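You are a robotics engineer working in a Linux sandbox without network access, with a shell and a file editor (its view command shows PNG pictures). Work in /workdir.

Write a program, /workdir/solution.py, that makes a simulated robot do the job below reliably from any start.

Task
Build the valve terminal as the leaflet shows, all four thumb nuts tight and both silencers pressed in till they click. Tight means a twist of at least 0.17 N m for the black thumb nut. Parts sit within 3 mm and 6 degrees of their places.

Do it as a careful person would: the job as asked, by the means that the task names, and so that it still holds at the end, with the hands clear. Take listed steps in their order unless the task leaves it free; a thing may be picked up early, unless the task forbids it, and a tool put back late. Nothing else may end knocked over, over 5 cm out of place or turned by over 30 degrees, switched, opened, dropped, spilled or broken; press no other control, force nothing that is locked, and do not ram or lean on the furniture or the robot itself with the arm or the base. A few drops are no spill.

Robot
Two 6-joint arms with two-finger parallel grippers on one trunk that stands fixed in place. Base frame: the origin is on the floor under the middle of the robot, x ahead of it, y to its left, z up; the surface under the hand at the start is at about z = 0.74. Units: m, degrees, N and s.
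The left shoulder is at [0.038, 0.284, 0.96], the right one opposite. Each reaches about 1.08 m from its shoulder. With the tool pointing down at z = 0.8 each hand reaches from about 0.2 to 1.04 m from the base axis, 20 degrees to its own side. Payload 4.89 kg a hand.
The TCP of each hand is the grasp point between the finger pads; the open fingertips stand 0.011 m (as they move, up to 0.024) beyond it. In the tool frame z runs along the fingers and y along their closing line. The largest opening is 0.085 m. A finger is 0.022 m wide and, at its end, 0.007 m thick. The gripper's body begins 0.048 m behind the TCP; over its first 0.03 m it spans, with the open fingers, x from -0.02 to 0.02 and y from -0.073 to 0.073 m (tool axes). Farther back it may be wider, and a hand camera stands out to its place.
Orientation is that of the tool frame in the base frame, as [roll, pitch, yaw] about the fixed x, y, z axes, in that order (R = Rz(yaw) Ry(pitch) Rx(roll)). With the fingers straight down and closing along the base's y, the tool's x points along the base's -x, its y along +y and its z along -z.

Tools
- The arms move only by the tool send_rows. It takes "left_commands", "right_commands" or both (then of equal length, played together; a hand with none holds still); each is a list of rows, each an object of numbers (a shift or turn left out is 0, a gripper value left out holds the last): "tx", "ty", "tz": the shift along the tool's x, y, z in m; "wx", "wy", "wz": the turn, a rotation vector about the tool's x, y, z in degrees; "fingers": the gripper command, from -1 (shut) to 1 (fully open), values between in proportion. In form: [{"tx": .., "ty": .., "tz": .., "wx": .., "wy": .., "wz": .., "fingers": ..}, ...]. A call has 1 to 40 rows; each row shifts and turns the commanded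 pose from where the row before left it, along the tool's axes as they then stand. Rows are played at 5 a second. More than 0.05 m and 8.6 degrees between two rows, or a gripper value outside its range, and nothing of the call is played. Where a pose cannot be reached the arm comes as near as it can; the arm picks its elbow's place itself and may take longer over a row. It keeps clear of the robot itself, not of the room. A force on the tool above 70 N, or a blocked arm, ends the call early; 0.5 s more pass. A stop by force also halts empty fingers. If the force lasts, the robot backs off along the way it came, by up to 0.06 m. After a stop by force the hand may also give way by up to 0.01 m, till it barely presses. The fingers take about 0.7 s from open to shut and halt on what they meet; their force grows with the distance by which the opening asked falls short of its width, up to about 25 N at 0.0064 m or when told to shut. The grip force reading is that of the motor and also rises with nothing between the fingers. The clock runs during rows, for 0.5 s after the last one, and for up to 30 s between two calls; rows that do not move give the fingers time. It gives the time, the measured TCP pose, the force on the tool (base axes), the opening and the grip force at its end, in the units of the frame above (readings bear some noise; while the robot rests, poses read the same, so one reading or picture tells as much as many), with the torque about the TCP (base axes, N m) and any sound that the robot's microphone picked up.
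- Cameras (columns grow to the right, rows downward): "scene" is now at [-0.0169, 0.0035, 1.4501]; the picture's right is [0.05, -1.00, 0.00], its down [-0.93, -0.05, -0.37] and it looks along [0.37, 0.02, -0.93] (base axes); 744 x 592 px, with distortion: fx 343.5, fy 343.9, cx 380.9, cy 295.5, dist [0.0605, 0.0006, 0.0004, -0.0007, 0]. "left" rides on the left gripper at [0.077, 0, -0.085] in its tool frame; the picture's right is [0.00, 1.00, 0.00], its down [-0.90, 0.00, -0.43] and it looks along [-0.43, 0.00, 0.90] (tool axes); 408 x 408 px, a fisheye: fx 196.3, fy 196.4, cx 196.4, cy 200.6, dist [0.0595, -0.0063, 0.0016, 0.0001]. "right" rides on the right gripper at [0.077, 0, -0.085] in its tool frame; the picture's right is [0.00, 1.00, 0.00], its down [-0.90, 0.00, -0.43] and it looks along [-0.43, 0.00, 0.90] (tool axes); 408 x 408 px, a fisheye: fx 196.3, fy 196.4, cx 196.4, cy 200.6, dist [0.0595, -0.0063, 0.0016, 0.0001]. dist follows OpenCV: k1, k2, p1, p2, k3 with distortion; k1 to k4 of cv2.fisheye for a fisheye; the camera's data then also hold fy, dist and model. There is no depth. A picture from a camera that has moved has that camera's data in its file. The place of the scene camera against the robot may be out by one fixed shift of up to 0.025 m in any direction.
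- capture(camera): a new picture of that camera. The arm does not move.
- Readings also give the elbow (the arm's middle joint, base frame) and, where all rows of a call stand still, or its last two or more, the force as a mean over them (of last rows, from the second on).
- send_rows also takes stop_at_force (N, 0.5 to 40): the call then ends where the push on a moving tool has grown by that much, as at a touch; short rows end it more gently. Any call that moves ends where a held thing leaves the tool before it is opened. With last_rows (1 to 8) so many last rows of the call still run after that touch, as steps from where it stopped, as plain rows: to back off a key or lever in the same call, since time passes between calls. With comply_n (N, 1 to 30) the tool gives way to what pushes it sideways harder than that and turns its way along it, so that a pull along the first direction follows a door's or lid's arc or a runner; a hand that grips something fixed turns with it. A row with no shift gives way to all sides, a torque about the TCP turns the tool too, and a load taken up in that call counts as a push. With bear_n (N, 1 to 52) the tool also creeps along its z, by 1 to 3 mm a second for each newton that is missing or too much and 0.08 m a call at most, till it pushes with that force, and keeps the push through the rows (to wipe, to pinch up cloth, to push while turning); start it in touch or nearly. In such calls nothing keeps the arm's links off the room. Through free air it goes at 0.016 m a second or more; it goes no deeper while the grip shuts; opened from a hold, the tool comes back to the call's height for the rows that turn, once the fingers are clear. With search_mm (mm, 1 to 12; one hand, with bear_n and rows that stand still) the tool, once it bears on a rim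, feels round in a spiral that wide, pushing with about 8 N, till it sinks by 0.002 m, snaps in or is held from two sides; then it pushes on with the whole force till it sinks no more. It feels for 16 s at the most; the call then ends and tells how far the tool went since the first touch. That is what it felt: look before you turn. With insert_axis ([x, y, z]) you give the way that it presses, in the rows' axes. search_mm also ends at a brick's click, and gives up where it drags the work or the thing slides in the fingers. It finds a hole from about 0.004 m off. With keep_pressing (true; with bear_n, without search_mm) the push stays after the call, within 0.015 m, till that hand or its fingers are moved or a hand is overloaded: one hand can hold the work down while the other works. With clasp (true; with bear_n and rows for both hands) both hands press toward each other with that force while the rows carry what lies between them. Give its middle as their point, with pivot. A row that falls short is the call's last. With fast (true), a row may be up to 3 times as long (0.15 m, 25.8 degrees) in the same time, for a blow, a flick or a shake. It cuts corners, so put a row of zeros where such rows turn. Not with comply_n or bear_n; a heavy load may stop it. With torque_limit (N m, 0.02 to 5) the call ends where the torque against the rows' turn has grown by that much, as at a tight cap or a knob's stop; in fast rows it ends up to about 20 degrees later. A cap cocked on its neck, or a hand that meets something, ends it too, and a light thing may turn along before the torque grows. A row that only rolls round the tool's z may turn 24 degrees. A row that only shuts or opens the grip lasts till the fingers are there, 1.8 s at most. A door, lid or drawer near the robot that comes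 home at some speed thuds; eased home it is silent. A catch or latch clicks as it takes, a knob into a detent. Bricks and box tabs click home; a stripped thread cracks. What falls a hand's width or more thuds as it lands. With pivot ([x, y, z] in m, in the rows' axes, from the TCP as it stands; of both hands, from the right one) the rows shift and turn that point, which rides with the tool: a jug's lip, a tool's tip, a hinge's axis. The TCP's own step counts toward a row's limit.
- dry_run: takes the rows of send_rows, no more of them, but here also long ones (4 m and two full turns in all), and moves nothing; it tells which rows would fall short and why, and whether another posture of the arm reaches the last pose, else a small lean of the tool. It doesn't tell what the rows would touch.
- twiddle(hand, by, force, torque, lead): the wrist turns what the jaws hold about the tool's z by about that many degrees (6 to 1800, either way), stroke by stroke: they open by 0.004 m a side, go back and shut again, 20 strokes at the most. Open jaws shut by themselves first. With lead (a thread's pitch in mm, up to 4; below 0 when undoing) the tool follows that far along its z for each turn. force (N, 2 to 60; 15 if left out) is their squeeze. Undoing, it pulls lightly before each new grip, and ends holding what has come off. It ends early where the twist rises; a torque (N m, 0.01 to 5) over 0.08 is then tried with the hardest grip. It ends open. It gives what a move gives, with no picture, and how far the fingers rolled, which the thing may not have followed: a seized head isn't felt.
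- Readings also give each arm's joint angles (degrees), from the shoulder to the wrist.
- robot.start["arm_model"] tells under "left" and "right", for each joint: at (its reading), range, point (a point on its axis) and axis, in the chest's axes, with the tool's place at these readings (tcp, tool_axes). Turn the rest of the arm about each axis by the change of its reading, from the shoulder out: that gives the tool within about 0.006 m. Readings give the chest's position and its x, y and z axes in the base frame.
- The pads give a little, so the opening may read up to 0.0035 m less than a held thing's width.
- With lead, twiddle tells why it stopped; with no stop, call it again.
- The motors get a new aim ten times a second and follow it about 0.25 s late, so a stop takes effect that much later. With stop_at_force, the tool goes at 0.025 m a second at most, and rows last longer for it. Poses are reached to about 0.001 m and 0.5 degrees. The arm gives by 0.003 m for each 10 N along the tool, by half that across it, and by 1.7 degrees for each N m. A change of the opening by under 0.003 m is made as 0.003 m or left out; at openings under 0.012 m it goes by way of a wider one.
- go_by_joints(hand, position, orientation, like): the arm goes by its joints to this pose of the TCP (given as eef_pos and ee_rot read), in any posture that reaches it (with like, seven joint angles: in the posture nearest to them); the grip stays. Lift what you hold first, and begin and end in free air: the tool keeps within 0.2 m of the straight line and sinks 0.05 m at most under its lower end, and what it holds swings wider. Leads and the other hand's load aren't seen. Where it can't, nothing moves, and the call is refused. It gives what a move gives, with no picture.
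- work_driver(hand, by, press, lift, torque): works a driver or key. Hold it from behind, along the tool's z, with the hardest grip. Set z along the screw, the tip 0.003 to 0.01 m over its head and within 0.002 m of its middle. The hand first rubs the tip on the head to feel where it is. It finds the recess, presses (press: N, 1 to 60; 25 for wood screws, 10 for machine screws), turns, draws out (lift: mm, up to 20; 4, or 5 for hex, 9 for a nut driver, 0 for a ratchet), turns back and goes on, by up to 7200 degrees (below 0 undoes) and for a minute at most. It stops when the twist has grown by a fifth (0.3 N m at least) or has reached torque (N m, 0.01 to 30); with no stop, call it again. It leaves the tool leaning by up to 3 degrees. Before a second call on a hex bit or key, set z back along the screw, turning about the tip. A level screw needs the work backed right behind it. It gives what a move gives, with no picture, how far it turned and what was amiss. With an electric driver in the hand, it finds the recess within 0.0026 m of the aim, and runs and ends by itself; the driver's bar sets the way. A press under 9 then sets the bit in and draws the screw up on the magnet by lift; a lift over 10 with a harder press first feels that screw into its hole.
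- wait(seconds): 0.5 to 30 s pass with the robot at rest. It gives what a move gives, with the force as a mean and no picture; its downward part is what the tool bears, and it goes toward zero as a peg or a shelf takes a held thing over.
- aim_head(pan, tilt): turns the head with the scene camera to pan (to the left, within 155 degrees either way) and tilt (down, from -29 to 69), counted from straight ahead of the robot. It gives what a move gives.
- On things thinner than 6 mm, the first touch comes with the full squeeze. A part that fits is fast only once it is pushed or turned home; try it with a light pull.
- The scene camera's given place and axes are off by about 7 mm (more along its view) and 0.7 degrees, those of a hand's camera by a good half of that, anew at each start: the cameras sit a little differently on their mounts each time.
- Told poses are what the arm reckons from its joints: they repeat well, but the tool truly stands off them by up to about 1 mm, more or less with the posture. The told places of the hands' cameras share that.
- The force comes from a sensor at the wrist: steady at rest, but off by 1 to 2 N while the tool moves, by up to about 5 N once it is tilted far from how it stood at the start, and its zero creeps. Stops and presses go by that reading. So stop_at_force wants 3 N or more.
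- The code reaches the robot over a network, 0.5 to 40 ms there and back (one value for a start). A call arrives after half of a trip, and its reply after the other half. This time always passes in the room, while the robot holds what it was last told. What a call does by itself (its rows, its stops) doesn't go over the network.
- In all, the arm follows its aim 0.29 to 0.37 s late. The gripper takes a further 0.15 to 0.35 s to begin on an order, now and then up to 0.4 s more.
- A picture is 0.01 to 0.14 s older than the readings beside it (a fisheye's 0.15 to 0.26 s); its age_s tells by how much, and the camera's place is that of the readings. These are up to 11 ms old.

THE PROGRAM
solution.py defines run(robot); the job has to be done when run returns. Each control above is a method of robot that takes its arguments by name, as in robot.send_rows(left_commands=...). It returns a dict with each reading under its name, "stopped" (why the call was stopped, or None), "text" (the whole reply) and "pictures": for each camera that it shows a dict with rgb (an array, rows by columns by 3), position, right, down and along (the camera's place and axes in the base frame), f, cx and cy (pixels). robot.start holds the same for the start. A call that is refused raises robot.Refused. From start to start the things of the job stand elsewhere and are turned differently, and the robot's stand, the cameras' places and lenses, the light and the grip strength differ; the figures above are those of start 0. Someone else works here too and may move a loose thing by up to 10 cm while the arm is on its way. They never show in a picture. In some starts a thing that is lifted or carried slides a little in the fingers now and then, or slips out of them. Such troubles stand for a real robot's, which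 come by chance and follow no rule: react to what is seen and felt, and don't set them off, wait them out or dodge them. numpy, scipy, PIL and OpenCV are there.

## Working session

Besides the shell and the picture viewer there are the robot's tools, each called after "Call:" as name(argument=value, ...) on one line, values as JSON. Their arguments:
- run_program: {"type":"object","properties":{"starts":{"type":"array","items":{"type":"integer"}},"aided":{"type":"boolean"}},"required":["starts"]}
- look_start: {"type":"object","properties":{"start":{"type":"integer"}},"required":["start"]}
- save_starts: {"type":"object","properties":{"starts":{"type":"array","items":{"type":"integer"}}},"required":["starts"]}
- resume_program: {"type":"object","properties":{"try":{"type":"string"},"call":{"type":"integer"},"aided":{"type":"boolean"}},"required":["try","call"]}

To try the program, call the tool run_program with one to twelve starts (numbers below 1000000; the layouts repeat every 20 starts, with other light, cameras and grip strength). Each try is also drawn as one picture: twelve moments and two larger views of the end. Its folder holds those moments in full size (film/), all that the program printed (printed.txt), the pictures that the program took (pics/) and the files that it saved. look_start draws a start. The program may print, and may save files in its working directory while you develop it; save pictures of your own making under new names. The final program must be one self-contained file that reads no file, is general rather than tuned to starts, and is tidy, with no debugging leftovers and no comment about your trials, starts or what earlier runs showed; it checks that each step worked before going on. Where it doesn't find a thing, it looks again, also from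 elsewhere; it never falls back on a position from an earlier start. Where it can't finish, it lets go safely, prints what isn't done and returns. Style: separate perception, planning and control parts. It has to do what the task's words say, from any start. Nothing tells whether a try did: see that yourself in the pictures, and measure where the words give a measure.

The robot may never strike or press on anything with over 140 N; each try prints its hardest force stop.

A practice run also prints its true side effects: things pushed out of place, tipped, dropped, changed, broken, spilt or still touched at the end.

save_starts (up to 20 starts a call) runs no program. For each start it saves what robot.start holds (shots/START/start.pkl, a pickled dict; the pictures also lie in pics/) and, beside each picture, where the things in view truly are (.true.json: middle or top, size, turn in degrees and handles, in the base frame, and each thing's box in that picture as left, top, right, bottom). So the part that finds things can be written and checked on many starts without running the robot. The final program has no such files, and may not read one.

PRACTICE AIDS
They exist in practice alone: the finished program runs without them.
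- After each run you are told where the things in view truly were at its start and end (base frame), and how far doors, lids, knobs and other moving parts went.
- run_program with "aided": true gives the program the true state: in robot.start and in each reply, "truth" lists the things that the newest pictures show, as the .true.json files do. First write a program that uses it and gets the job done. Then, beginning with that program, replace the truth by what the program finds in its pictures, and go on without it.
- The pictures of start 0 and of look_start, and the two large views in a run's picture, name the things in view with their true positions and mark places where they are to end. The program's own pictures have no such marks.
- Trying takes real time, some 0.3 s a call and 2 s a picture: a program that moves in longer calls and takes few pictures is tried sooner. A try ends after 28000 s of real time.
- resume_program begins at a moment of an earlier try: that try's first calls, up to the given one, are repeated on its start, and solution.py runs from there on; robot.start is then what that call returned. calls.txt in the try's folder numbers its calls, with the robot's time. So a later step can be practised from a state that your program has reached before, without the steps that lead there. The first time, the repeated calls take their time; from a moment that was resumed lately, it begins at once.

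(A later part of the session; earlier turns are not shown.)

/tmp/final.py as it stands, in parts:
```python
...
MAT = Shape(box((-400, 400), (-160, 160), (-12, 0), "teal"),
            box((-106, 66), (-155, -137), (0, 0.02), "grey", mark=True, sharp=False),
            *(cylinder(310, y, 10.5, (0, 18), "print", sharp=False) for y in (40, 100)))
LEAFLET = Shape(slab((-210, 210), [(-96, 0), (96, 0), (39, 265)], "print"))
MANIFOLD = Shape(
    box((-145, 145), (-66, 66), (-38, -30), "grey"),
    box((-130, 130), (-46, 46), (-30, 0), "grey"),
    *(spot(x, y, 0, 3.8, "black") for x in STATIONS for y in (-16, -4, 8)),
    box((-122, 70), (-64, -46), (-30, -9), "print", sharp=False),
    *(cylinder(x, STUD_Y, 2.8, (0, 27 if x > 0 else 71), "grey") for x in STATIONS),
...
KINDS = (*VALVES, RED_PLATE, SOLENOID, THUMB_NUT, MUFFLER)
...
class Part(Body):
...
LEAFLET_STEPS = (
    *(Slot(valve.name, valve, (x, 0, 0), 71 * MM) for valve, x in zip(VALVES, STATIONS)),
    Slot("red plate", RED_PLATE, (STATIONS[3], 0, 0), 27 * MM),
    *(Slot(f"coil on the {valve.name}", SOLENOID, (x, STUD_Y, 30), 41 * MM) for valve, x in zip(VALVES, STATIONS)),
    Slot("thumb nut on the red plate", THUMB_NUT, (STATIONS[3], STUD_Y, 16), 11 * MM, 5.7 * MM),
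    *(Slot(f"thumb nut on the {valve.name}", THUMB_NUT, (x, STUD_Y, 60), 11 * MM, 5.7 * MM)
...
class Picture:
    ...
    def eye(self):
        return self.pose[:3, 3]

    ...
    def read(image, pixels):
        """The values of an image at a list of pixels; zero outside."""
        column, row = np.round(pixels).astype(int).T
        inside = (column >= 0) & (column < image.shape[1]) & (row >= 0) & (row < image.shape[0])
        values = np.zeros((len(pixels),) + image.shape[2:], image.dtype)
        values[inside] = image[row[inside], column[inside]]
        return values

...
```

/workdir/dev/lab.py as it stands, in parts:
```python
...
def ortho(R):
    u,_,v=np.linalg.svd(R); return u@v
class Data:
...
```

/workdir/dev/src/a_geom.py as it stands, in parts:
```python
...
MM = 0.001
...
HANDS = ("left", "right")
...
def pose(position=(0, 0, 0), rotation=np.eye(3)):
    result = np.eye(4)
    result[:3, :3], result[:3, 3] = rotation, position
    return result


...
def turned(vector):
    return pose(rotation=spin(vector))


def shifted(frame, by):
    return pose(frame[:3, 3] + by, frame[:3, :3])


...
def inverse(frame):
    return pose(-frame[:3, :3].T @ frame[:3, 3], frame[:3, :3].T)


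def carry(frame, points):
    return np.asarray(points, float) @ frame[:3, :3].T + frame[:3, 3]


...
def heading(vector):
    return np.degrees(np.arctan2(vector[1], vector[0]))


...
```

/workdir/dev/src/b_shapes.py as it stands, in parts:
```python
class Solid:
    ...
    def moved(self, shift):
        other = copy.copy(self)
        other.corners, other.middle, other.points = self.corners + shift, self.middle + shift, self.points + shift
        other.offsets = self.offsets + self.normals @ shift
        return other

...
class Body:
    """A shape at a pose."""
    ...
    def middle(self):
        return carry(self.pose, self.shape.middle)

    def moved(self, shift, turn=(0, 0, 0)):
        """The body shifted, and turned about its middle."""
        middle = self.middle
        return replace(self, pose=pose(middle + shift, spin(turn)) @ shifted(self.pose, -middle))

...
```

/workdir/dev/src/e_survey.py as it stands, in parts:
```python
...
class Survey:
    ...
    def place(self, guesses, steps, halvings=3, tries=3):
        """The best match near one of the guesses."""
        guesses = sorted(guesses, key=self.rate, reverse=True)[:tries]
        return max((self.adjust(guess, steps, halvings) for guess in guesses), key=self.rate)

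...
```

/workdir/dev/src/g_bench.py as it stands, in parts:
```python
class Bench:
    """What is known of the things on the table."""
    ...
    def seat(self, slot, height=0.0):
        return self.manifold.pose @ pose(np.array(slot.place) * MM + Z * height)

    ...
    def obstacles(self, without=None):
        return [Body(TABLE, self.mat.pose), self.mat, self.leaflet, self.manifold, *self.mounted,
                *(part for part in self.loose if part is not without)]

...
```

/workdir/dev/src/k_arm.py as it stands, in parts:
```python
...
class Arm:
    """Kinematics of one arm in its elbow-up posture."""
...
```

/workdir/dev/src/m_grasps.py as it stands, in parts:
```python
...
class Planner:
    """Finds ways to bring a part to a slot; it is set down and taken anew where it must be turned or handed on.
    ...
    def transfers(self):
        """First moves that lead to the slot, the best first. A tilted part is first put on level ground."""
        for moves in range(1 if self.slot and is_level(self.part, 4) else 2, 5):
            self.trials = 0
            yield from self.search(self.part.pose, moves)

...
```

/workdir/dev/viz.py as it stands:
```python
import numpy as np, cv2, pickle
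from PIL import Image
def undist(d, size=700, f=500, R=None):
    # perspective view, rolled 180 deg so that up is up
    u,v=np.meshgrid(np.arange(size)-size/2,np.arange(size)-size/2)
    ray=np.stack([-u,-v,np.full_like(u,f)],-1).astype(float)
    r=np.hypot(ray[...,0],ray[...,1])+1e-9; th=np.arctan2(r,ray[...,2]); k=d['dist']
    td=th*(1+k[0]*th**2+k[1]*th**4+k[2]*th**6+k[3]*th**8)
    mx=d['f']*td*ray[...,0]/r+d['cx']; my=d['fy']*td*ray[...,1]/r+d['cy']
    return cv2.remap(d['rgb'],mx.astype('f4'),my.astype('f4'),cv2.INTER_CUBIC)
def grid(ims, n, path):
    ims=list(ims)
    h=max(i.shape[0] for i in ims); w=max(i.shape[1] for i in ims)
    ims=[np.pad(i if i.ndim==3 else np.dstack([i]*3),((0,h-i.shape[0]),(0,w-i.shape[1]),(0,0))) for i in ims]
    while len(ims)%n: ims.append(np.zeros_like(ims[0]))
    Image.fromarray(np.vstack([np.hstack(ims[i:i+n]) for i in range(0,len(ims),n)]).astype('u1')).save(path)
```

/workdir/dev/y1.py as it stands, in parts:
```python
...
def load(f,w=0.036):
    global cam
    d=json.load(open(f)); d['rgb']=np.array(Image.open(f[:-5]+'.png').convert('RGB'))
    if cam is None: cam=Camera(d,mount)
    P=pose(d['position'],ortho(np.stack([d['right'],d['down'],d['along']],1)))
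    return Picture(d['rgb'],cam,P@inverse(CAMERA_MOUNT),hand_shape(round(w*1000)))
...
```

View /workdir/tmp/a.png

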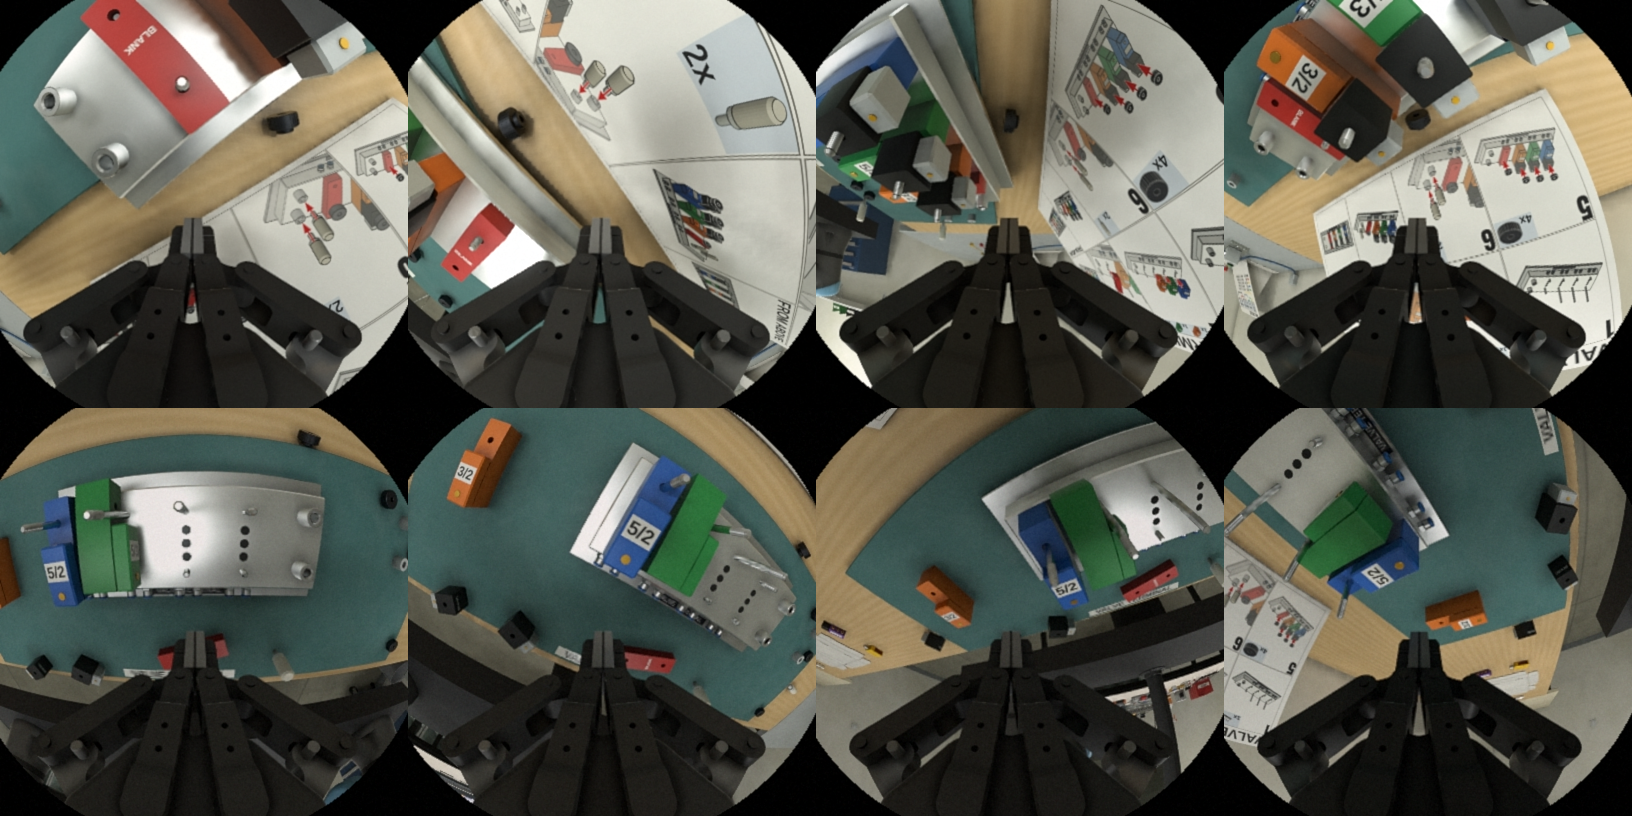

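```bash
which gcc g++ cc clang tcc rustc go; python -V; python -m pip list 2>/dev/null | head -40; nproc; free -m; cd /workdir/dev; cat lab.py; cat v2.py
```

```text
Python 3.13.15
2
               total        used        free      shared  buff/cache   available
Mem:            3984         347        3364          13         514        3637
Swap:              0           0           0
import os,glob,pickle,time,sys
for m in sorted(glob.glob('/workdir/dev/src/*.py')):
    exec(compile(open(m).read(),m,'exec'))
from viz import grid
np.set_printoptions(precision=3,suppress=True,linewidth=200)
STARTS=(0,3,4,6,9,10,11,12,14,15,18,19)
def tool_of(r,h): return pose(r[h+'_eef_pos'],Rotation.from_euler('xyz',r[h+'_ee_rot'],degrees=True).as_matrix())
def ortho(R):
    u,_,v=np.linalg.svd(R); return u@v
class Data:
    def __init__(s,n):
        s.n=n; s.D=pickle.load(open(glob.glob(f'/workdir/runs/01[23]_start{n}/data.pkl')[0],'rb')); s.S=s.D['shots']; s.cams={}
        for x in s.S: 
            if x['cam'] not in s.cams: s.cams[x['cam']]=Camera(x,np.eye(4) if x['cam']=='scene' else CAMERA_MOUNT)
        T=s.D['truth']; get=lambda n:([t for t in T if t['name']==n]+[None])[0]
        fr=lambda t,z: t and pose((*t['centre'][:2],z),spin(Z*t['yaw']))
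        s.M=fr(get('valve manifold'),0.79); s.B=fr(get('valve terminal board'),0.752); s.L=fr(get('valve terminal leaflet'),0.74); s.parts=s.D['parts']
        f=f'/workdir/tmp/cal{n}.pkl'
        if os.path.exists(f):
            c=pickle.load(open(f,'rb')); s.Mfit=c['M']; s.B=c.get('B',s.B); s.L=c.get('L',s.L)
            for h in HANDS: s.cams[h].mount=c[h]
            for h,t in c.get('teal',{}).items(): s.cams[h].teal=t
    def pic(s,x):
        h=x['cam']
        if h=='scene': return Picture(x['rgb'],s.cams[h],pose(x['position'],ortho(np.stack([x['right'],x['down'],x['along']],1))))
        return Picture(x['rgb'],s.cams[h],tool_of(x['read'],h),hand_shape(round(x['read'][h+'_width']*1000)))
    def pics(s,tag,h=None): return [s.pic(x) for x in s.S if x['tag']==tag and h in(None,x['cam'])]
def show(p,bodies,centre=None,half=160,k=2,others=(),gam=0.7,mask=True):
    c=np.round(p.project(bodies[0].middle if centre is None else centre)).astype(int)-half
    im=p.rgb.clip(0,255).copy()
    if mask: im[~p.clear]=im[~p.clear]*0.7+np.array([50,0,50])
    im=cv2.warpAffine(im,np.array([[k,0,-c[0]*k],[0,k,-c[1]*k]],float),(int(2*half*k),)*2,flags=cv2.INTER_CUBIC).clip(0,255)
    im=(255*(im/255)**gam).astype('u1')
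    for b in bodies:
        for q in np.round((p.project(visible_edges(b,p,others)[0])-c)*k).astype(int): cv2.circle(im,tuple(map(int,q)),0,(255,255,0),-1)
    return im[::-1,::-1]
def shape_of(name):
    return valve_shape(name.split()[0]) if 'valve' in name else PLATE if 'plate' in name else COIL if 'coil' in name else NUT if 'nut' in name else SILENCER
def true_body(t):
    sh=shape_of(t['name']); R=spin(Z*t['yaw']); return Body(sh,pose(np.array(t['centre'])-R@sh.middle,R))
exec(open('lab.py').read())
rng=np.random.default_rng(int(sys.argv[1])); K={k.name:k for k in KINDS}
bad=0; tot=0
for n in map(int,sys.argv[2:]):
    d=Data(n); b=Bench.__new__(Bench); b.mat=Body(MAT,d.B); b.leaflet=Body(LEAFLET,d.L); b.manifold=Body(MANIFOLD,d.Mfit)
    st=d.D['start']; arms=[Arm(st['arm_model'][h],np.array(st['chest position'])) for h in HANDS]
    for i in (2,3,6,10,12):
        slot=LEAFLET_STEPS[i]; kind=slot.kind; b.filled={s:0 for s in LEAFLET_STEPS[:i]}; b.loose=[]; T=b.terrain
        for up in kind.rests:
            while 1:
                p=T.rest(kind,up,rng.uniform(0,360),carry(d.B,(rng.uniform(-.42,.42),rng.uniform(-.15,.2),0)))
                if p.distance(b.manifold,0.03)>0.025 and not T.uneven(p.middle) and p.distance(b.leaflet,0.05)>0.04 and p.middle[2]<0.8: break
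            b.loose=[p]; out=[]; t=time.time(); where=np.round(p.middle,2); sh=[]
            for _ in range(6):
                tr=next(Planner(b,p,slot,{a:(lambda t:0) for a in arms},sh).transfers(),None)
                if not tr: out.append('NONE'); bad+=1; break
                out.append('%s w%.0f c%.2f %.0f>%.0f'%('LR'[arms.index(tr.arm)],tr.grasp.width*1e3,tr.grasp.cost,lean_of(p.pose@tr.grasp.pose),lean_of(tr.target@tr.grasp.pose)))
                p.pose=tr.target; sh.append(p.middle)
                if tr.final: break
            tot+=1
            print(n,kind.name[:9].ljust(9),up.astype(int),where,out,round(time.time()-t,1),flush=True)
print(bad,tot)which: no gcc in (/usr/local/sbin:/usr/local/bin:/usr/sbin:/usr/bin:/sbin:/bin)
which: no g++ in (/usr/local/sbin:/usr/local/bin:/usr/sbin:/usr/bin:/sbin:/bin)
which: no cc in (/usr/local/sbin:/usr/local/bin:/usr/sbin:/usr/bin:/sbin:/bin)
which: no clang in (/usr/local/sbin:/usr/local/bin:/usr/sbin:/usr/bin:/sbin:/bin)
which: no tcc in (/usr/local/sbin:/usr/local/bin:/usr/sbin:/usr/bin:/sbin:/bin)
which: no rustc in (/usr/local/sbin:/usr/local/bin:/usr/sbin:/usr/bin:/sbin:/bin)
which: no go in (/usr/local/sbin:/usr/local/bin:/usr/sbin:/usr/bin:/sbin:/bin)
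```

```bash
cd /workdir/dev; cat > phys.py <<'E'
"""a crude rigid-body simulator for one part among fixed bodies (development only)"""
exec(open('lab.py').read())
K={k.name:k for k in KINDS}
def thin(points,d):
    _,i=np.unique(np.round(points/d).astype(int),axis=0,return_index=True); return points[i]
class Rigid:
    def __init__(s,shape):
        rng=np.random.default_rng(0); P=rng.uniform(shape.low,shape.high,(20000,3))
        P=P[np.any([np.all(P@h.normals.T<h.offsets,axis=1) for h in shape.hull],axis=0)]
        s.com=np.round(P.mean(0)*2000)/2000; Q=P-s.com; C=Q.T@Q/len(Q); s.I=np.trace(C)*np.eye(3)-C; s.Ii=np.linalg.inv(s.I)
        s.pts=np.vstack([shape.corners]+[thin(h.points,0.003) for h in shape.hull if len(h.corners)==8])-s.com
        s.solids=[(h.normals,h.offsets-h.normals@s.com) for h in shape.hull]; s.r=np.linalg.norm(s.pts,axis=1).max()
RIG={}
def flatten(bodies):
    out=[]
    for b in bodies:
        for h in b.shape.hull:
            n=h.normals@b.pose[:3,:3].T; c=carry(b.pose,h.corners)
            big=np.ptp(h.corners,axis=0).max()>0.35
            pts=c if big else carry(b.pose,thin(np.vstack([h.corners,h.points]),0.002))
            out.append((n,h.offsets+n@b.pose[:3,3],c.min(0),c.max(0),pts))
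    return out
def simulate(part,bodies,v=(0,0,0),w=(0,0,0),T=2.0,pusher=None,mu=0.5):
    """pusher: (hand Body, velocity, duration)"""
    g=RIG.setdefault(id(part.shape),None) or Rigid(part.shape); RIG[id(part.shape)]=g
    R=part.pose[:3,:3].copy(); x=carry(part.pose,g.com); v=np.array(v,float); w=np.array(w,float)
    S=[(*o,None) for o in flatten(bodies)]; dt=0.0005; quiet=0; tp=0
    if pusher: hv=np.array(pusher[1]); tp=pusher[2]; S+=[(*o,1) for o in flatten([pusher[0]])[:4]]
    LO=np.array([o[2] for o in S]); HI=np.array([o[3] for o in S]); MV=np.array([o[5] is not None for o in S]); peak=0
    for it in range(int((T+tp)/dt)):
        t=it*dt; P=g.pts@R.T+x; off=hv*min(t,tp) if pusher else 0
        if it%8==0:
            lo,hi=P.min(0)-0.007,P.max(0)+0.007; sh=MV[:,None]*off
            near=[]
            for k in np.nonzero(np.all((LO+sh<hi)&(HI+sh>lo),axis=1))[0]:
                o=S[k]; d=off if o[5] else 0
                a=np.nonzero(((P-d)@o[0].T-o[1]).max(1)<0.007)[0]; q=o[4]+d; q=o[4][np.all((q>lo)&(q<hi),axis=1)]
                near.append((o,a,q))
        C=[]
        for o,a,q in near:
            d=off if o[5] else 0; vo=hv if o[5] and t<tp else 0*v; c=[]
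            if len(a):
                H=(P[a]-d)@o[0].T-o[1]; m=H.max(1); k=m<0
                if k.any(): c.append((P[a][k],o[0][H[k].argmax(1)],-m[k]))
            if len(q):
                Q=(q+d-x)@R
                for n,of in g.solids:
                    H=Q@n.T-of; m=H.max(1); k=m<0
                    if k.any(): c.append(((q+d)[k],-n[H[k].argmax(1)]@R.T,-m[k]))
            if c:
                p,n,dd=(np.concatenate(z) for z in zip(*c)); C.append((p,n,dd,np.full(len(dd),1/len(dd)),np.tile(vo,(len(dd),1))))
        F=np.array([0,0,-9.81]); Tq=np.zeros(3)
        if C:
            p,n,d,wt,vo=(np.concatenate(z) for z in zip(*C)); r=p-x; wt=wt/len(C)**0.5
            u=v-vo+r@np.array([[0,w[2],-w[1]],[-w[2],0,w[0]],[w[1],-w[0],0]]); un=(u*n).sum(1); ut=u-un[:,None]*n
            fn=np.maximum(0,4e5*np.minimum(d,0.002)-450*un)*wt; sp=np.sqrt((ut*ut).sum(1))+1e-9
            f=fn[:,None]*n-ut*np.minimum(mu*fn/sp,450*wt)[:,None]; peak=max(peak,d.max()) if pusher else 0
            M=r.T@f; F=F+f.sum(0); Tq=np.array([M[1,2]-M[2,1],M[2,0]-M[0,2],M[0,1]-M[1,0]])
            w=w*(1-dt*3)
        v=v+F*dt; w=w+R@g.Ii@R.T@Tq*dt; x=x+v*dt; R=cv2.Rodrigues(w*dt)[0]@R
        quiet=quiet+1 if np.abs(v).max()<0.015 and np.abs(w).max()<0.4 and t>tp else 0
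        if quiet>200 or x[2]<0.6 or peak>0.0025: break
    R=ortho(R); out=replace(part,pose=pose(x-R@g.com,R)); out.jam=peak>0.0025; return out
def make_bench(d,i):
    b=Bench.__new__(Bench); b.mat=Body(MAT,d.B); b.leaflet=Body(LEAFLET,d.L); b.manifold=Body(MANIFOLD,d.Mfit)
    b.filled={s:0 for s in LEAFLET_STEPS[:i]}; b.loose=[]; return b
def arms_of(d):
    st=d.D['start']; return [Arm(st['arm_model'][h],np.array(st['chest position'])) for h in HANDS]
E
cat > drop1.py <<'E'
exec(open('phys.py').read())
rng=np.random.default_rng(int(sys.argv[1])); out=[]
for n in map(int,sys.argv[2:]):
    d=Data(n); d.S=None
    for i in list(range(13))*2:
        b=make_bench(d,i); slot=LEAFLET_STEPS[i]; kind=slot.kind; t=time.time()
        f=b.seat(slot,0.095-slot.place[2]*MM-0.015); a=rng.uniform(0,2*np.pi); u=np.array([np.cos(a),np.sin(a),0])
        if u[0]>0.3: u[0]*=-1
        away=rng.uniform(0.004,0.012) if rng.random()<0.35 else rng.uniform(0.01,0.11)
        p=Part(kind.shape,shifted(f,u*away),kind).moved(0,Z*rng.normal(0,200*away)+rng.normal(0,3,3))
        q=simulate(p,b.obstacles(),-u*rng.uniform(0,0.2)*(away>0.012)-Z*0.2,rng.normal(0,1.5,3))
        loc=carry(inverse(b.manifold.pose),q.middle)*1e3
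        print(n,i,kind.name[:6],np.round(loc),np.round(q.pose[2,:3],2),round(time.time()-t,1),flush=True)
        out.append((n,i,q.pose))
pickle.dump(out,open(f'../tmp/drops{sys.argv[1]}.pkl','wb'))
E
ls ../tmp/cal*; export OMP_NUM_THREADS=1; timeout 500 python drop1.py 0 0
```

```text
../tmp/cal0.pkl
../tmp/cal10.pkl
../tmp/cal11.pkl
../tmp/cal12.pkl
../tmp/cal14.pkl
../tmp/cal15.pkl
../tmp/cal18.pkl
../tmp/cal19.pkl
../tmp/cal3.pkl
../tmp/cal4.pkl
../tmp/cal6.pkl
../tmp/cal9.pkl
0 0 blue v [-284.  -45. -188.] [ 0.98  0.08 -0.17] 0.4
0 1 green  [-64. -24.  37.] [ 0.82  0.58 -0.01] 0.6
0 2 orange [  14. -176.  -24.] [-1.  0. -0.] 0.2
0 3 red pl [ 81. -19.   8.] [ 0.01 -0.    1.  ] 0.2
0 4 coil [-291.   -4. -189.] [-0.86 -0.39 -0.34] 0.2
0 5 coil [-166.   92.  -22.] [ 0. -0. -1.] 0.1
0 6 coil [ -1. 164. -24.] [ 1. -0. -0.] 0.2
0 7 thumb  [ -14. -123.  -27.] [-0.41  0.54  0.74] 0.8
0 8 thumb  [-262.  -86. -189.] [0.52 0.22 0.82] 0.2
0 9 thumb  [-81. 139. -30.] [ 0. -0. -1.] 0.1
0 10 thumb  [  3. -23.  51.] [ 0.01 -0.   -1.  ] 0.2
0 11 silenc [ 93. -15.   9.] [ 0.61 -0.79 -0.01] 0.6
0 12 silenc [  58. -172.  -28.] [-0.37 -0.93  0.  ] 0.9
0 0 blue v [-196.   23.  -23.] [ 1.  0. -0.] 0.2
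0 1 green  [-54. -21.  33.] [ 0.87  0.49 -0.01] 0.7
0 2 orange [-16. -31.  27.] [0.69 0.15 0.71] 0.6
0 3 red pl [ 78. -27.   8.] [0.   0.01 1.  ] 0.2
0 4 coil [-200.  103.  -23.] [ 1. -0. -0.] 0.1
0 5 coil [-74.  46.  43.] [ 0.21 -0.23  0.95] 0.4
0 6 coil [-21.  29.  48.] [ 0.23 -0.47  0.85] 0.5
0 7 thumb  [-24.  -9.  12.] [-0.38  0.92 -0.01] 1.1
0 8 thumb  [-164.   40.  -29.] [ 0. -0. -1.] 0.2
0 9 thumb  [ -96. -262. -190.] [0.07 0.9  0.42] 0.1
0 10 thumb  [  3. -28.  51.] [ 0.   -0.01 -1.  ] 0.2
0 11 silenc [93. -8.  9.] [ 0.79 -0.61  0.01] 0.4
0 12 silenc [  54. -165.  -28.] [0.91 0.4  0.  ] 0.9
```

```bash
cd /workdir/dev; export OMP_NUM_THREADS=1; (timeout 550 python drop1.py 1 0 3 4 6 9 10 > ../tmp/d1.txt &  timeout 550 python drop1.py 2 11 12 14 15 18 19 > ../tmp/d2.txt; wait); wc -l ../tmp/d[12].txt; cat > drop2.py <<'E'
exec(open('phys.py').read())
D={}; res=[]
for n,i,T in pickle.load(open(f'../tmp/drops{sys.argv[1]}.pkl','rb')):
    if n not in D: D[n]=Data(n); D[n].S=None
    d=D[n]; b=make_bench(d,i); slot=LEAFLET_STEPS[i]; p=Part(slot.kind.shape,T,slot.kind); b.loose=[p]; t=time.time()
    if p.middle[2]<0.7: r='floor'
    else:
        tr=next(Planner(b,p,slot,{a:(lambda t:0) for a in arms_of(d)},[]).transfers(),None); r='ok' if tr else 'NONE'
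    print(r,n,i,slot.kind.name[:6],np.round(carry(inverse(b.manifold.pose),p.middle)*1e3),np.round(p.pose[2,:3],2),round(time.time()-t,1),flush=True)
E
```

```text
  156 ../tmp/d1.txt
  156 ../tmp/d2.txt
  312 total
```

```bash
cd /workdir/dev; export OMP_NUM_THREADS=1; (timeout 570 python drop2.py 1 > ../tmp/e1.txt &  timeout 570 python drop2.py 2 > ../tmp/e2.txt; wait); cat ../tmp/e[12].txt | cut -d' ' -f1 | sort | uniq -c; grep -h NONE ../tmp/e[12].txt | sort -k3,3n
```

```text
     89 NONE
     13 floor
    210 ok
NONE 18 0 blue v [-71.  22.  13.] [-1.  0.  0.] 1.2
NONE 0 1 green  [-74.  -1.  27.] [0.33 0.03 0.94] 2.1
NONE 3 1 green  [-69.  24.  22.] [0. 0. 1.] 2.1
NONE 11 2 orange [-13.   5.  28.] [ 0.   -0.13  0.99] 1.7
NONE 11 2 orange [-17.  27.  22.] [ 0. -0.  1.] 1.5
NONE 18 2 orange [ 13. -12.  20.] [-0.93  0.    0.36] 1.4
NONE 18 2 orange [87. 10. 13.] [-1.  0.  0.] 1.2
NONE 19 2 orange [-23.  -8.  48.] [0.59 0.76 0.27] 1.2
NONE 9 2 orange [ 14. -12.  28.] [-0.94  0.32  0.1 ] 0.6
NONE 0 3 red pl [-24. -33.  13.] [-1.    0.    0.01] 1.1
NONE 11 3 red pl [40. 19. 19.] [-0.97  0.09 -0.22] 0.9
NONE 12 3 red pl [ 36. -10.   8.] [0. 0. 1.] 5.5
NONE 14 3 red pl [26. -3. 13.] [ 1.  0. -0.] 1.0
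NONE 15 3 red pl [ 87. -15.  15.] [-0.7   0.   -0.72] 2.4
NONE 3 3 red pl [ 37. -19.  19.] [-0.07  0.37  0.93] 5.4
NONE 3 4 coil [-82.  22.  46.] [ 0.   -0.79  0.61] 1.1
NONE 18 5 coil [-16. 103. -22.] [ 0. -0. -1.] 0.9
NONE 18 6 coil [  4.  94. -22.] [ 0. -0. -1.] 0.7
NONE 10 7 thumb  [157. -17. -27.] [ 0.34 -0.05 -0.94] 0.2
NONE 12 7 thumb  [ 23. -39.  12.] [-0.99 -0.13  0.  ] 1.3
NONE 14 7 thumb  [ 94. -10.   7.] [-0.  0. -1.] 0.5
NONE 14 7 thumb  [ 97. 155. -30.] [ 0.  0. -1.] 0.6
NONE 15 7 thumb  [-25. -18.  12.] [-0.92  0.39  0.  ] 2.0
NONE 15 7 thumb  [-27.  -1.  12.] [-0.37  0.93  0.  ] 3.2
NONE 19 7 thumb  [ 29. -12.  10.] [-0.27  0.62  0.74] 7.7
NONE 19 7 thumb  [-27.  28.  12.] [ 0.79 -0.61  0.  ] 0.9
NONE 3 7 thumb  [104.  -2.   7.] [-0.  0. -1.] 1.1
NONE 3 7 thumb  [28. 21. 10.] [0.67 0.09 0.74] 6.4
NONE 4 7 thumb  [27. 23.  7.] [-0. -0. -1.] 1.0
NONE 10 8 thumb  [-77. -12.  12.] [-0.61  0.79  0.  ] 1.1
NONE 10 8 thumb  [-83. -18.  12.] [-0.61 -0.79 -0.  ] 0.9
NONE 18 8 thumb  [-16.  99. -30.] [ 0.  0. -1.] 0.7
NONE 4 8 thumb  [-143.  -26.  -23.] [-0.01 -0.   -1.  ] 0.7
NONE 4 8 thumb  [-26. -27.  12.] [ 0.61  0.79 -0.  ] 2.9
NONE 6 8 thumb  [-155.  -44.  -26.] [ 0.3   0.18 -0.94] 0.5
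NONE 9 8 thumb  [-76.  28.  10.] [ 0.63 -0.25  0.73] 4.0
NONE 9 8 thumb  [-80.  38.  10.] [-0.52 -0.4   0.75] 5.9
NONE 0 9 thumb  [-24. -20.  10.] [-0.26 -0.63  0.74] 9.8
NONE 0 9 thumb  [-28. -16.  10.] [-0.53  0.41  0.74] 11.3
NONE 10 9 thumb  [-76.  21.  10.] [ 0.67 -0.09  0.74] 3.5
NONE 10 9 thumb  [-76.  41.  10.] [ 0.53 -0.41  0.74] 2.8
NONE 11 9 thumb  [-29.  25.  12.] [ 0.99  0.13 -0.  ] 0.9
NONE 12 9 thumb  [-40. -90. -30.] [ 0. -0. -1.] 0.8
NONE 12 9 thumb  [-76. -18.  10.] [-0.63  0.25  0.74] 5.2
NONE 15 9 thumb  [-28. -27.  10.] [ 0.66 -0.1   0.74] 10.2
NONE 15 9 thumb  [-77.   1.  13.] [-0.54 -0.22 -0.81] 0.7
NONE 18 9 thumb  [-101.   59.  -23.] [ 0.  0. -1.] 0.8
NONE 19 9 thumb  [-76.  13.  10.] [0.26 0.62 0.74] 5.9
NONE 19 9 thumb  [-76. -15.  12.] [-0.38 -0.93  0.  ] 1.8
NONE 3 9 thumb  [-26.   3.   7.] [ 0.  0. -1.] 1.2
NONE 3 9 thumb  [-29. -32.  12.] [0.99 0.13 0.  ] 1.3
NONE 4 9 thumb  [-24.  14.  10.] [0.67 0.08 0.74] 8.6
NONE 6 9 thumb  [-169.   -4.  -30.] [ 0.  0. -1.] 0.7
NONE 6 9 thumb  [-80.  29.  10.] [-0.54 -0.4   0.74] 9.8
NONE 9 9 thumb  [ 27. -16.  10.] [ 0.68 -0.09  0.73] 6.8
NONE 9 9 thumb  [-26.  28.  12.] [-0.6  -0.8   0.01] 2.1
NONE 10 10 thumb  [-27. -25.  12.] [-0.79  0.61 -0.  ] 1.3
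NONE 10 10 thumb  [-80. -26.  10.] [-0.62 -0.26  0.74] 4.1
NONE 11 10 thumb  [-29. -12.  12.] [-0.99 -0.13 -0.  ] 1.9
NONE 12 10 thumb  [26. -7.  7.] [-0. -0.  1.] 7.9
NONE 14 10 thumb  [27. 24. 12.] [-0.61  0.79  0.  ] 1.6
NONE 15 10 thumb  [-24.  19.  10.] [-0.62 -0.27  0.74] 10.7
NONE 19 10 thumb  [-25. -36.  28.] [0.36 0.11 0.93] 9.5
NONE 19 10 thumb  [27.  5. 12.] [-0.12  0.99  0.  ] 2.7
NONE 3 10 thumb  [-28.  14.  12.] [ 0.79  0.61 -0.  ] 2.4
NONE 4 10 thumb  [-80. -15.  10.] [-0.09  0.66  0.74] 10.7
NONE 4 10 thumb  [115.  -1.   7.] [-0.  0. -1.] 0.9
NONE 9 10 thumb  [ 26. -37.   7.] [ 0.01 -0.01 -1.  ] 1.0
NONE 0 11 silenc [218. 137. -42.] [-0.92  0.38  0.  ] 0.3
NONE 0 11 silenc [256.  58. -42.] [ 0.99 -0.13  0.  ] 0.8
NONE 12 11 silenc [117.   2.   9.] [-0.6  0.8 -0. ] 0.9
NONE 14 11 silenc [176.  10. -37.] [0.94 0.13 0.32] 0.1
NONE 15 11 silenc [ 239. -108.  -29.] [-0.94  0.35  0.  ] 0.5
NONE 15 11 silenc [86. 11.  9.] [ 0.8   0.61 -0.  ] 1.5
NONE 19 11 silenc [ 76. -24.   9.] [-0.13 -0.99 -0.01] 1.6
NONE 19 11 silenc [75. -5.  9.] [ 0.13 -0.99 -0.  ] 1.5
NONE 3 11 silenc [89. 18. 19.] [-0.74 -0.35  0.57] 15.7
NONE 4 11 silenc [88.  1.  9.] [-0.61 -0.79  0.  ] 1.6
NONE 4 11 silenc [88. 13.  9.] [ 0.39 -0.92 -0.  ] 1.9
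NONE 9 11 silenc [78. -7.  9.] [-0.62 -0.78 -0.  ] 0.9
NONE 10 12 silenc [85. -6.  9.] [-0.38  0.92  0.  ] 0.7
NONE 11 12 silenc [ 16. 114. -29.] [-0.92  0.38  0.  ] 0.2
NONE 11 12 silenc [89. 13.  9.] [ 0.13  0.99 -0.  ] 2.0
NONE 14 12 silenc [  51. -156.  -29.] [ 0.92 -0.39  0.  ] 0.2
NONE 18 12 silenc [96. 10.  9.] [-0.92  0.38 -0.  ] 0.6
NONE 3 12 silenc [160. -19. -29.] [ 0.92 -0.38  0.  ] 0.2
NONE 4 12 silenc [ 163. -212.  -33.] [-0.94 -0.01 -0.33] 0.1
NONE 6 12 silenc [ 84. -25.   9.] [ 0.99 -0.13 -0.  ] 0.4
NONE 9 12 silenc [127.  -1.   9.] [-0.37 -0.93 -0.01] 0.9
```

```bash
cd /workdir/dev; export OMP_NUM_THREADS=1; cat >> phys.py <<'E'
def norm(p):
    if p.kind.round: p.pose=p.pose@turned(Z*(heading(p.pose[2,:3])-90))
    return p
DD={}
def case(n,i,T):
    if n not in DD: DD[n]=Data(n); DD[n].S=None; DD[n].D['shots']=None; DD[n].arms=arms_of(DD[n])
    d=DD[n]; b=make_bench(d,i); slot=LEAFLET_STEPS[i]; p=norm(Part(slot.kind.shape,T,slot.kind)); b.loose=[p]
    return b,slot,p,{a:(lambda t:0) for a in d.arms}
def tell(b,p): return f"{p.kind.name[:6]} {np.round(carry(inverse(b.manifold.pose),p.middle)*1e3)} ax {np.round(b.manifold.pose[:3,:3].T@p.pose[:3,2],2)} up {np.round(p.pose[2,:3],2)}"
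E
cat > drop2.py <<'E'
exec(open('phys.py').read())
bad=[]
for n,i,T in pickle.load(open(f'../tmp/drops{sys.argv[1]}.pkl','rb')):
    b,slot,p,pen=case(n,i,T); t=time.time()
    if p.middle[2]<0.7: r='floor'
    else:
        tr=next(Planner(b,p,slot,pen,[]).transfers(),None); r='ok' if tr else 'NONE'
    if r=='NONE': bad.append((n,i,T))
    print(r,n,i,tell(b,p),round(time.time()-t,1),flush=True)
pickle.dump(bad,open(f'../tmp/bad{sys.argv[1]}.pkl','wb'))
E
(timeout 570 python drop2.py 1 > ../tmp/e1.txt &  timeout 570 python drop2.py 2 > ../tmp/e2.txt; wait); cat ../tmp/e[12].txt | cut -d' ' -f1 | sort | uniq -c; grep -h NONE ../tmp/e[12].txt | grep silenc | sort -k3,3n;  grep -h floor ../tmp/e[12].txt | cut -c1-40
```

```text
     82 NONE
     13 floor
    217 ok
NONE 0 11 silenc [218. 137. -42.] ax [ 0.23 -0.97  0.  ] up [0. 1. 0.] 0.8
NONE 10 11 silenc [ 93. -14.   9.] ax [-0.9  -0.43  0.  ] up [-0.  1. -0.] 1.3
NONE 12 11 silenc [117.   2.   9.] ax [ 0.71 -0.71 -0.  ] up [-0.  1. -0.] 1.3
NONE 15 11 silenc [86. 11.  9.] ax [-0.49 -0.87  0.  ] up [ 0.  1. -0.] 1.0
NONE 19 11 silenc [ 76. -24.   9.] ax [ 0.09 -1.   -0.01] up [ 0.    1.   -0.01] 0.7
NONE 19 11 silenc [75. -5.  9.] ax [-0.05 -1.    0.  ] up [-0.  1. -0.] 1.4
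NONE 4 11 silenc [88.  1.  9.] ax [-0.37 -0.93  0.  ] up [-0.  1.  0.] 0.9
NONE 4 11 silenc [88. 13.  9.] ax [-0.63  0.78  0.  ] up [-0.  1. -0.] 1.3
NONE 9 11 silenc [78. -7.  9.] ax [-0.16 -0.99  0.  ] up [ 0.  1. -0.] 1.1
NONE 10 12 silenc [85. -6.  9.] ax [ 0.33 -0.94  0.  ] up [-0.  1.  0.] 1.0
NONE 11 12 silenc [89. 13.  9.] ax [-0.69  0.73  0.  ] up [ 0.  1. -0.] 0.8
NONE 18 12 silenc [96. 10.  9.] ax [-0.55  0.84  0.  ] up [ 0.  1. -0.] 0.7
NONE 3 12 silenc [160. -19. -29.] ax [ 0.32  0.95 -0.  ] up [0. 1. 0.] 0.8
NONE 4 12 silenc [ 163. -212.  -33.] ax [-0.89 -0.32 -0.33] up [ 0.    0.94 -0.33] 0.3
NONE 6 12 silenc [ 84. -25.   9.] ax [-0.44  0.9   0.  ] up [ 0.  1. -0.] 0.8
NONE 9 12 silenc [127.  -1.   9.] ax [-0.91  0.41  0.  ] up [ 0.    1.   -0.01] 1.4
floor 0 0 blue v [-252.  -92. -188.] ax 
floor 0 5 coil [-306.  -18. -188.] ax [-
floor 0 8 thumb  [-306.  -51. -190.] ax 
floor 0 8 thumb  [-224.  -73. -190.] ax 
floor 6 7 thumb  [  99. -279. -192.] ax 
floor 9 12 silenc [ 275.   31. -194.] ax
floor 9 7 thumb  [ 294.   95. -195.] ax 
floor 11 10 thumb  [  22.  293. -190.] a
floor 12 1 green  [ -53. -286. -190.] ax
floor 12 8 thumb  [-174. -340. -189.] ax
floor 14 11 silenc [ 263. -133. -185.] a
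floor 14 12 silenc [ 258.  -10. -185.] a
floor 18 9 thumb  [  -5.  249. -191.] ax
```

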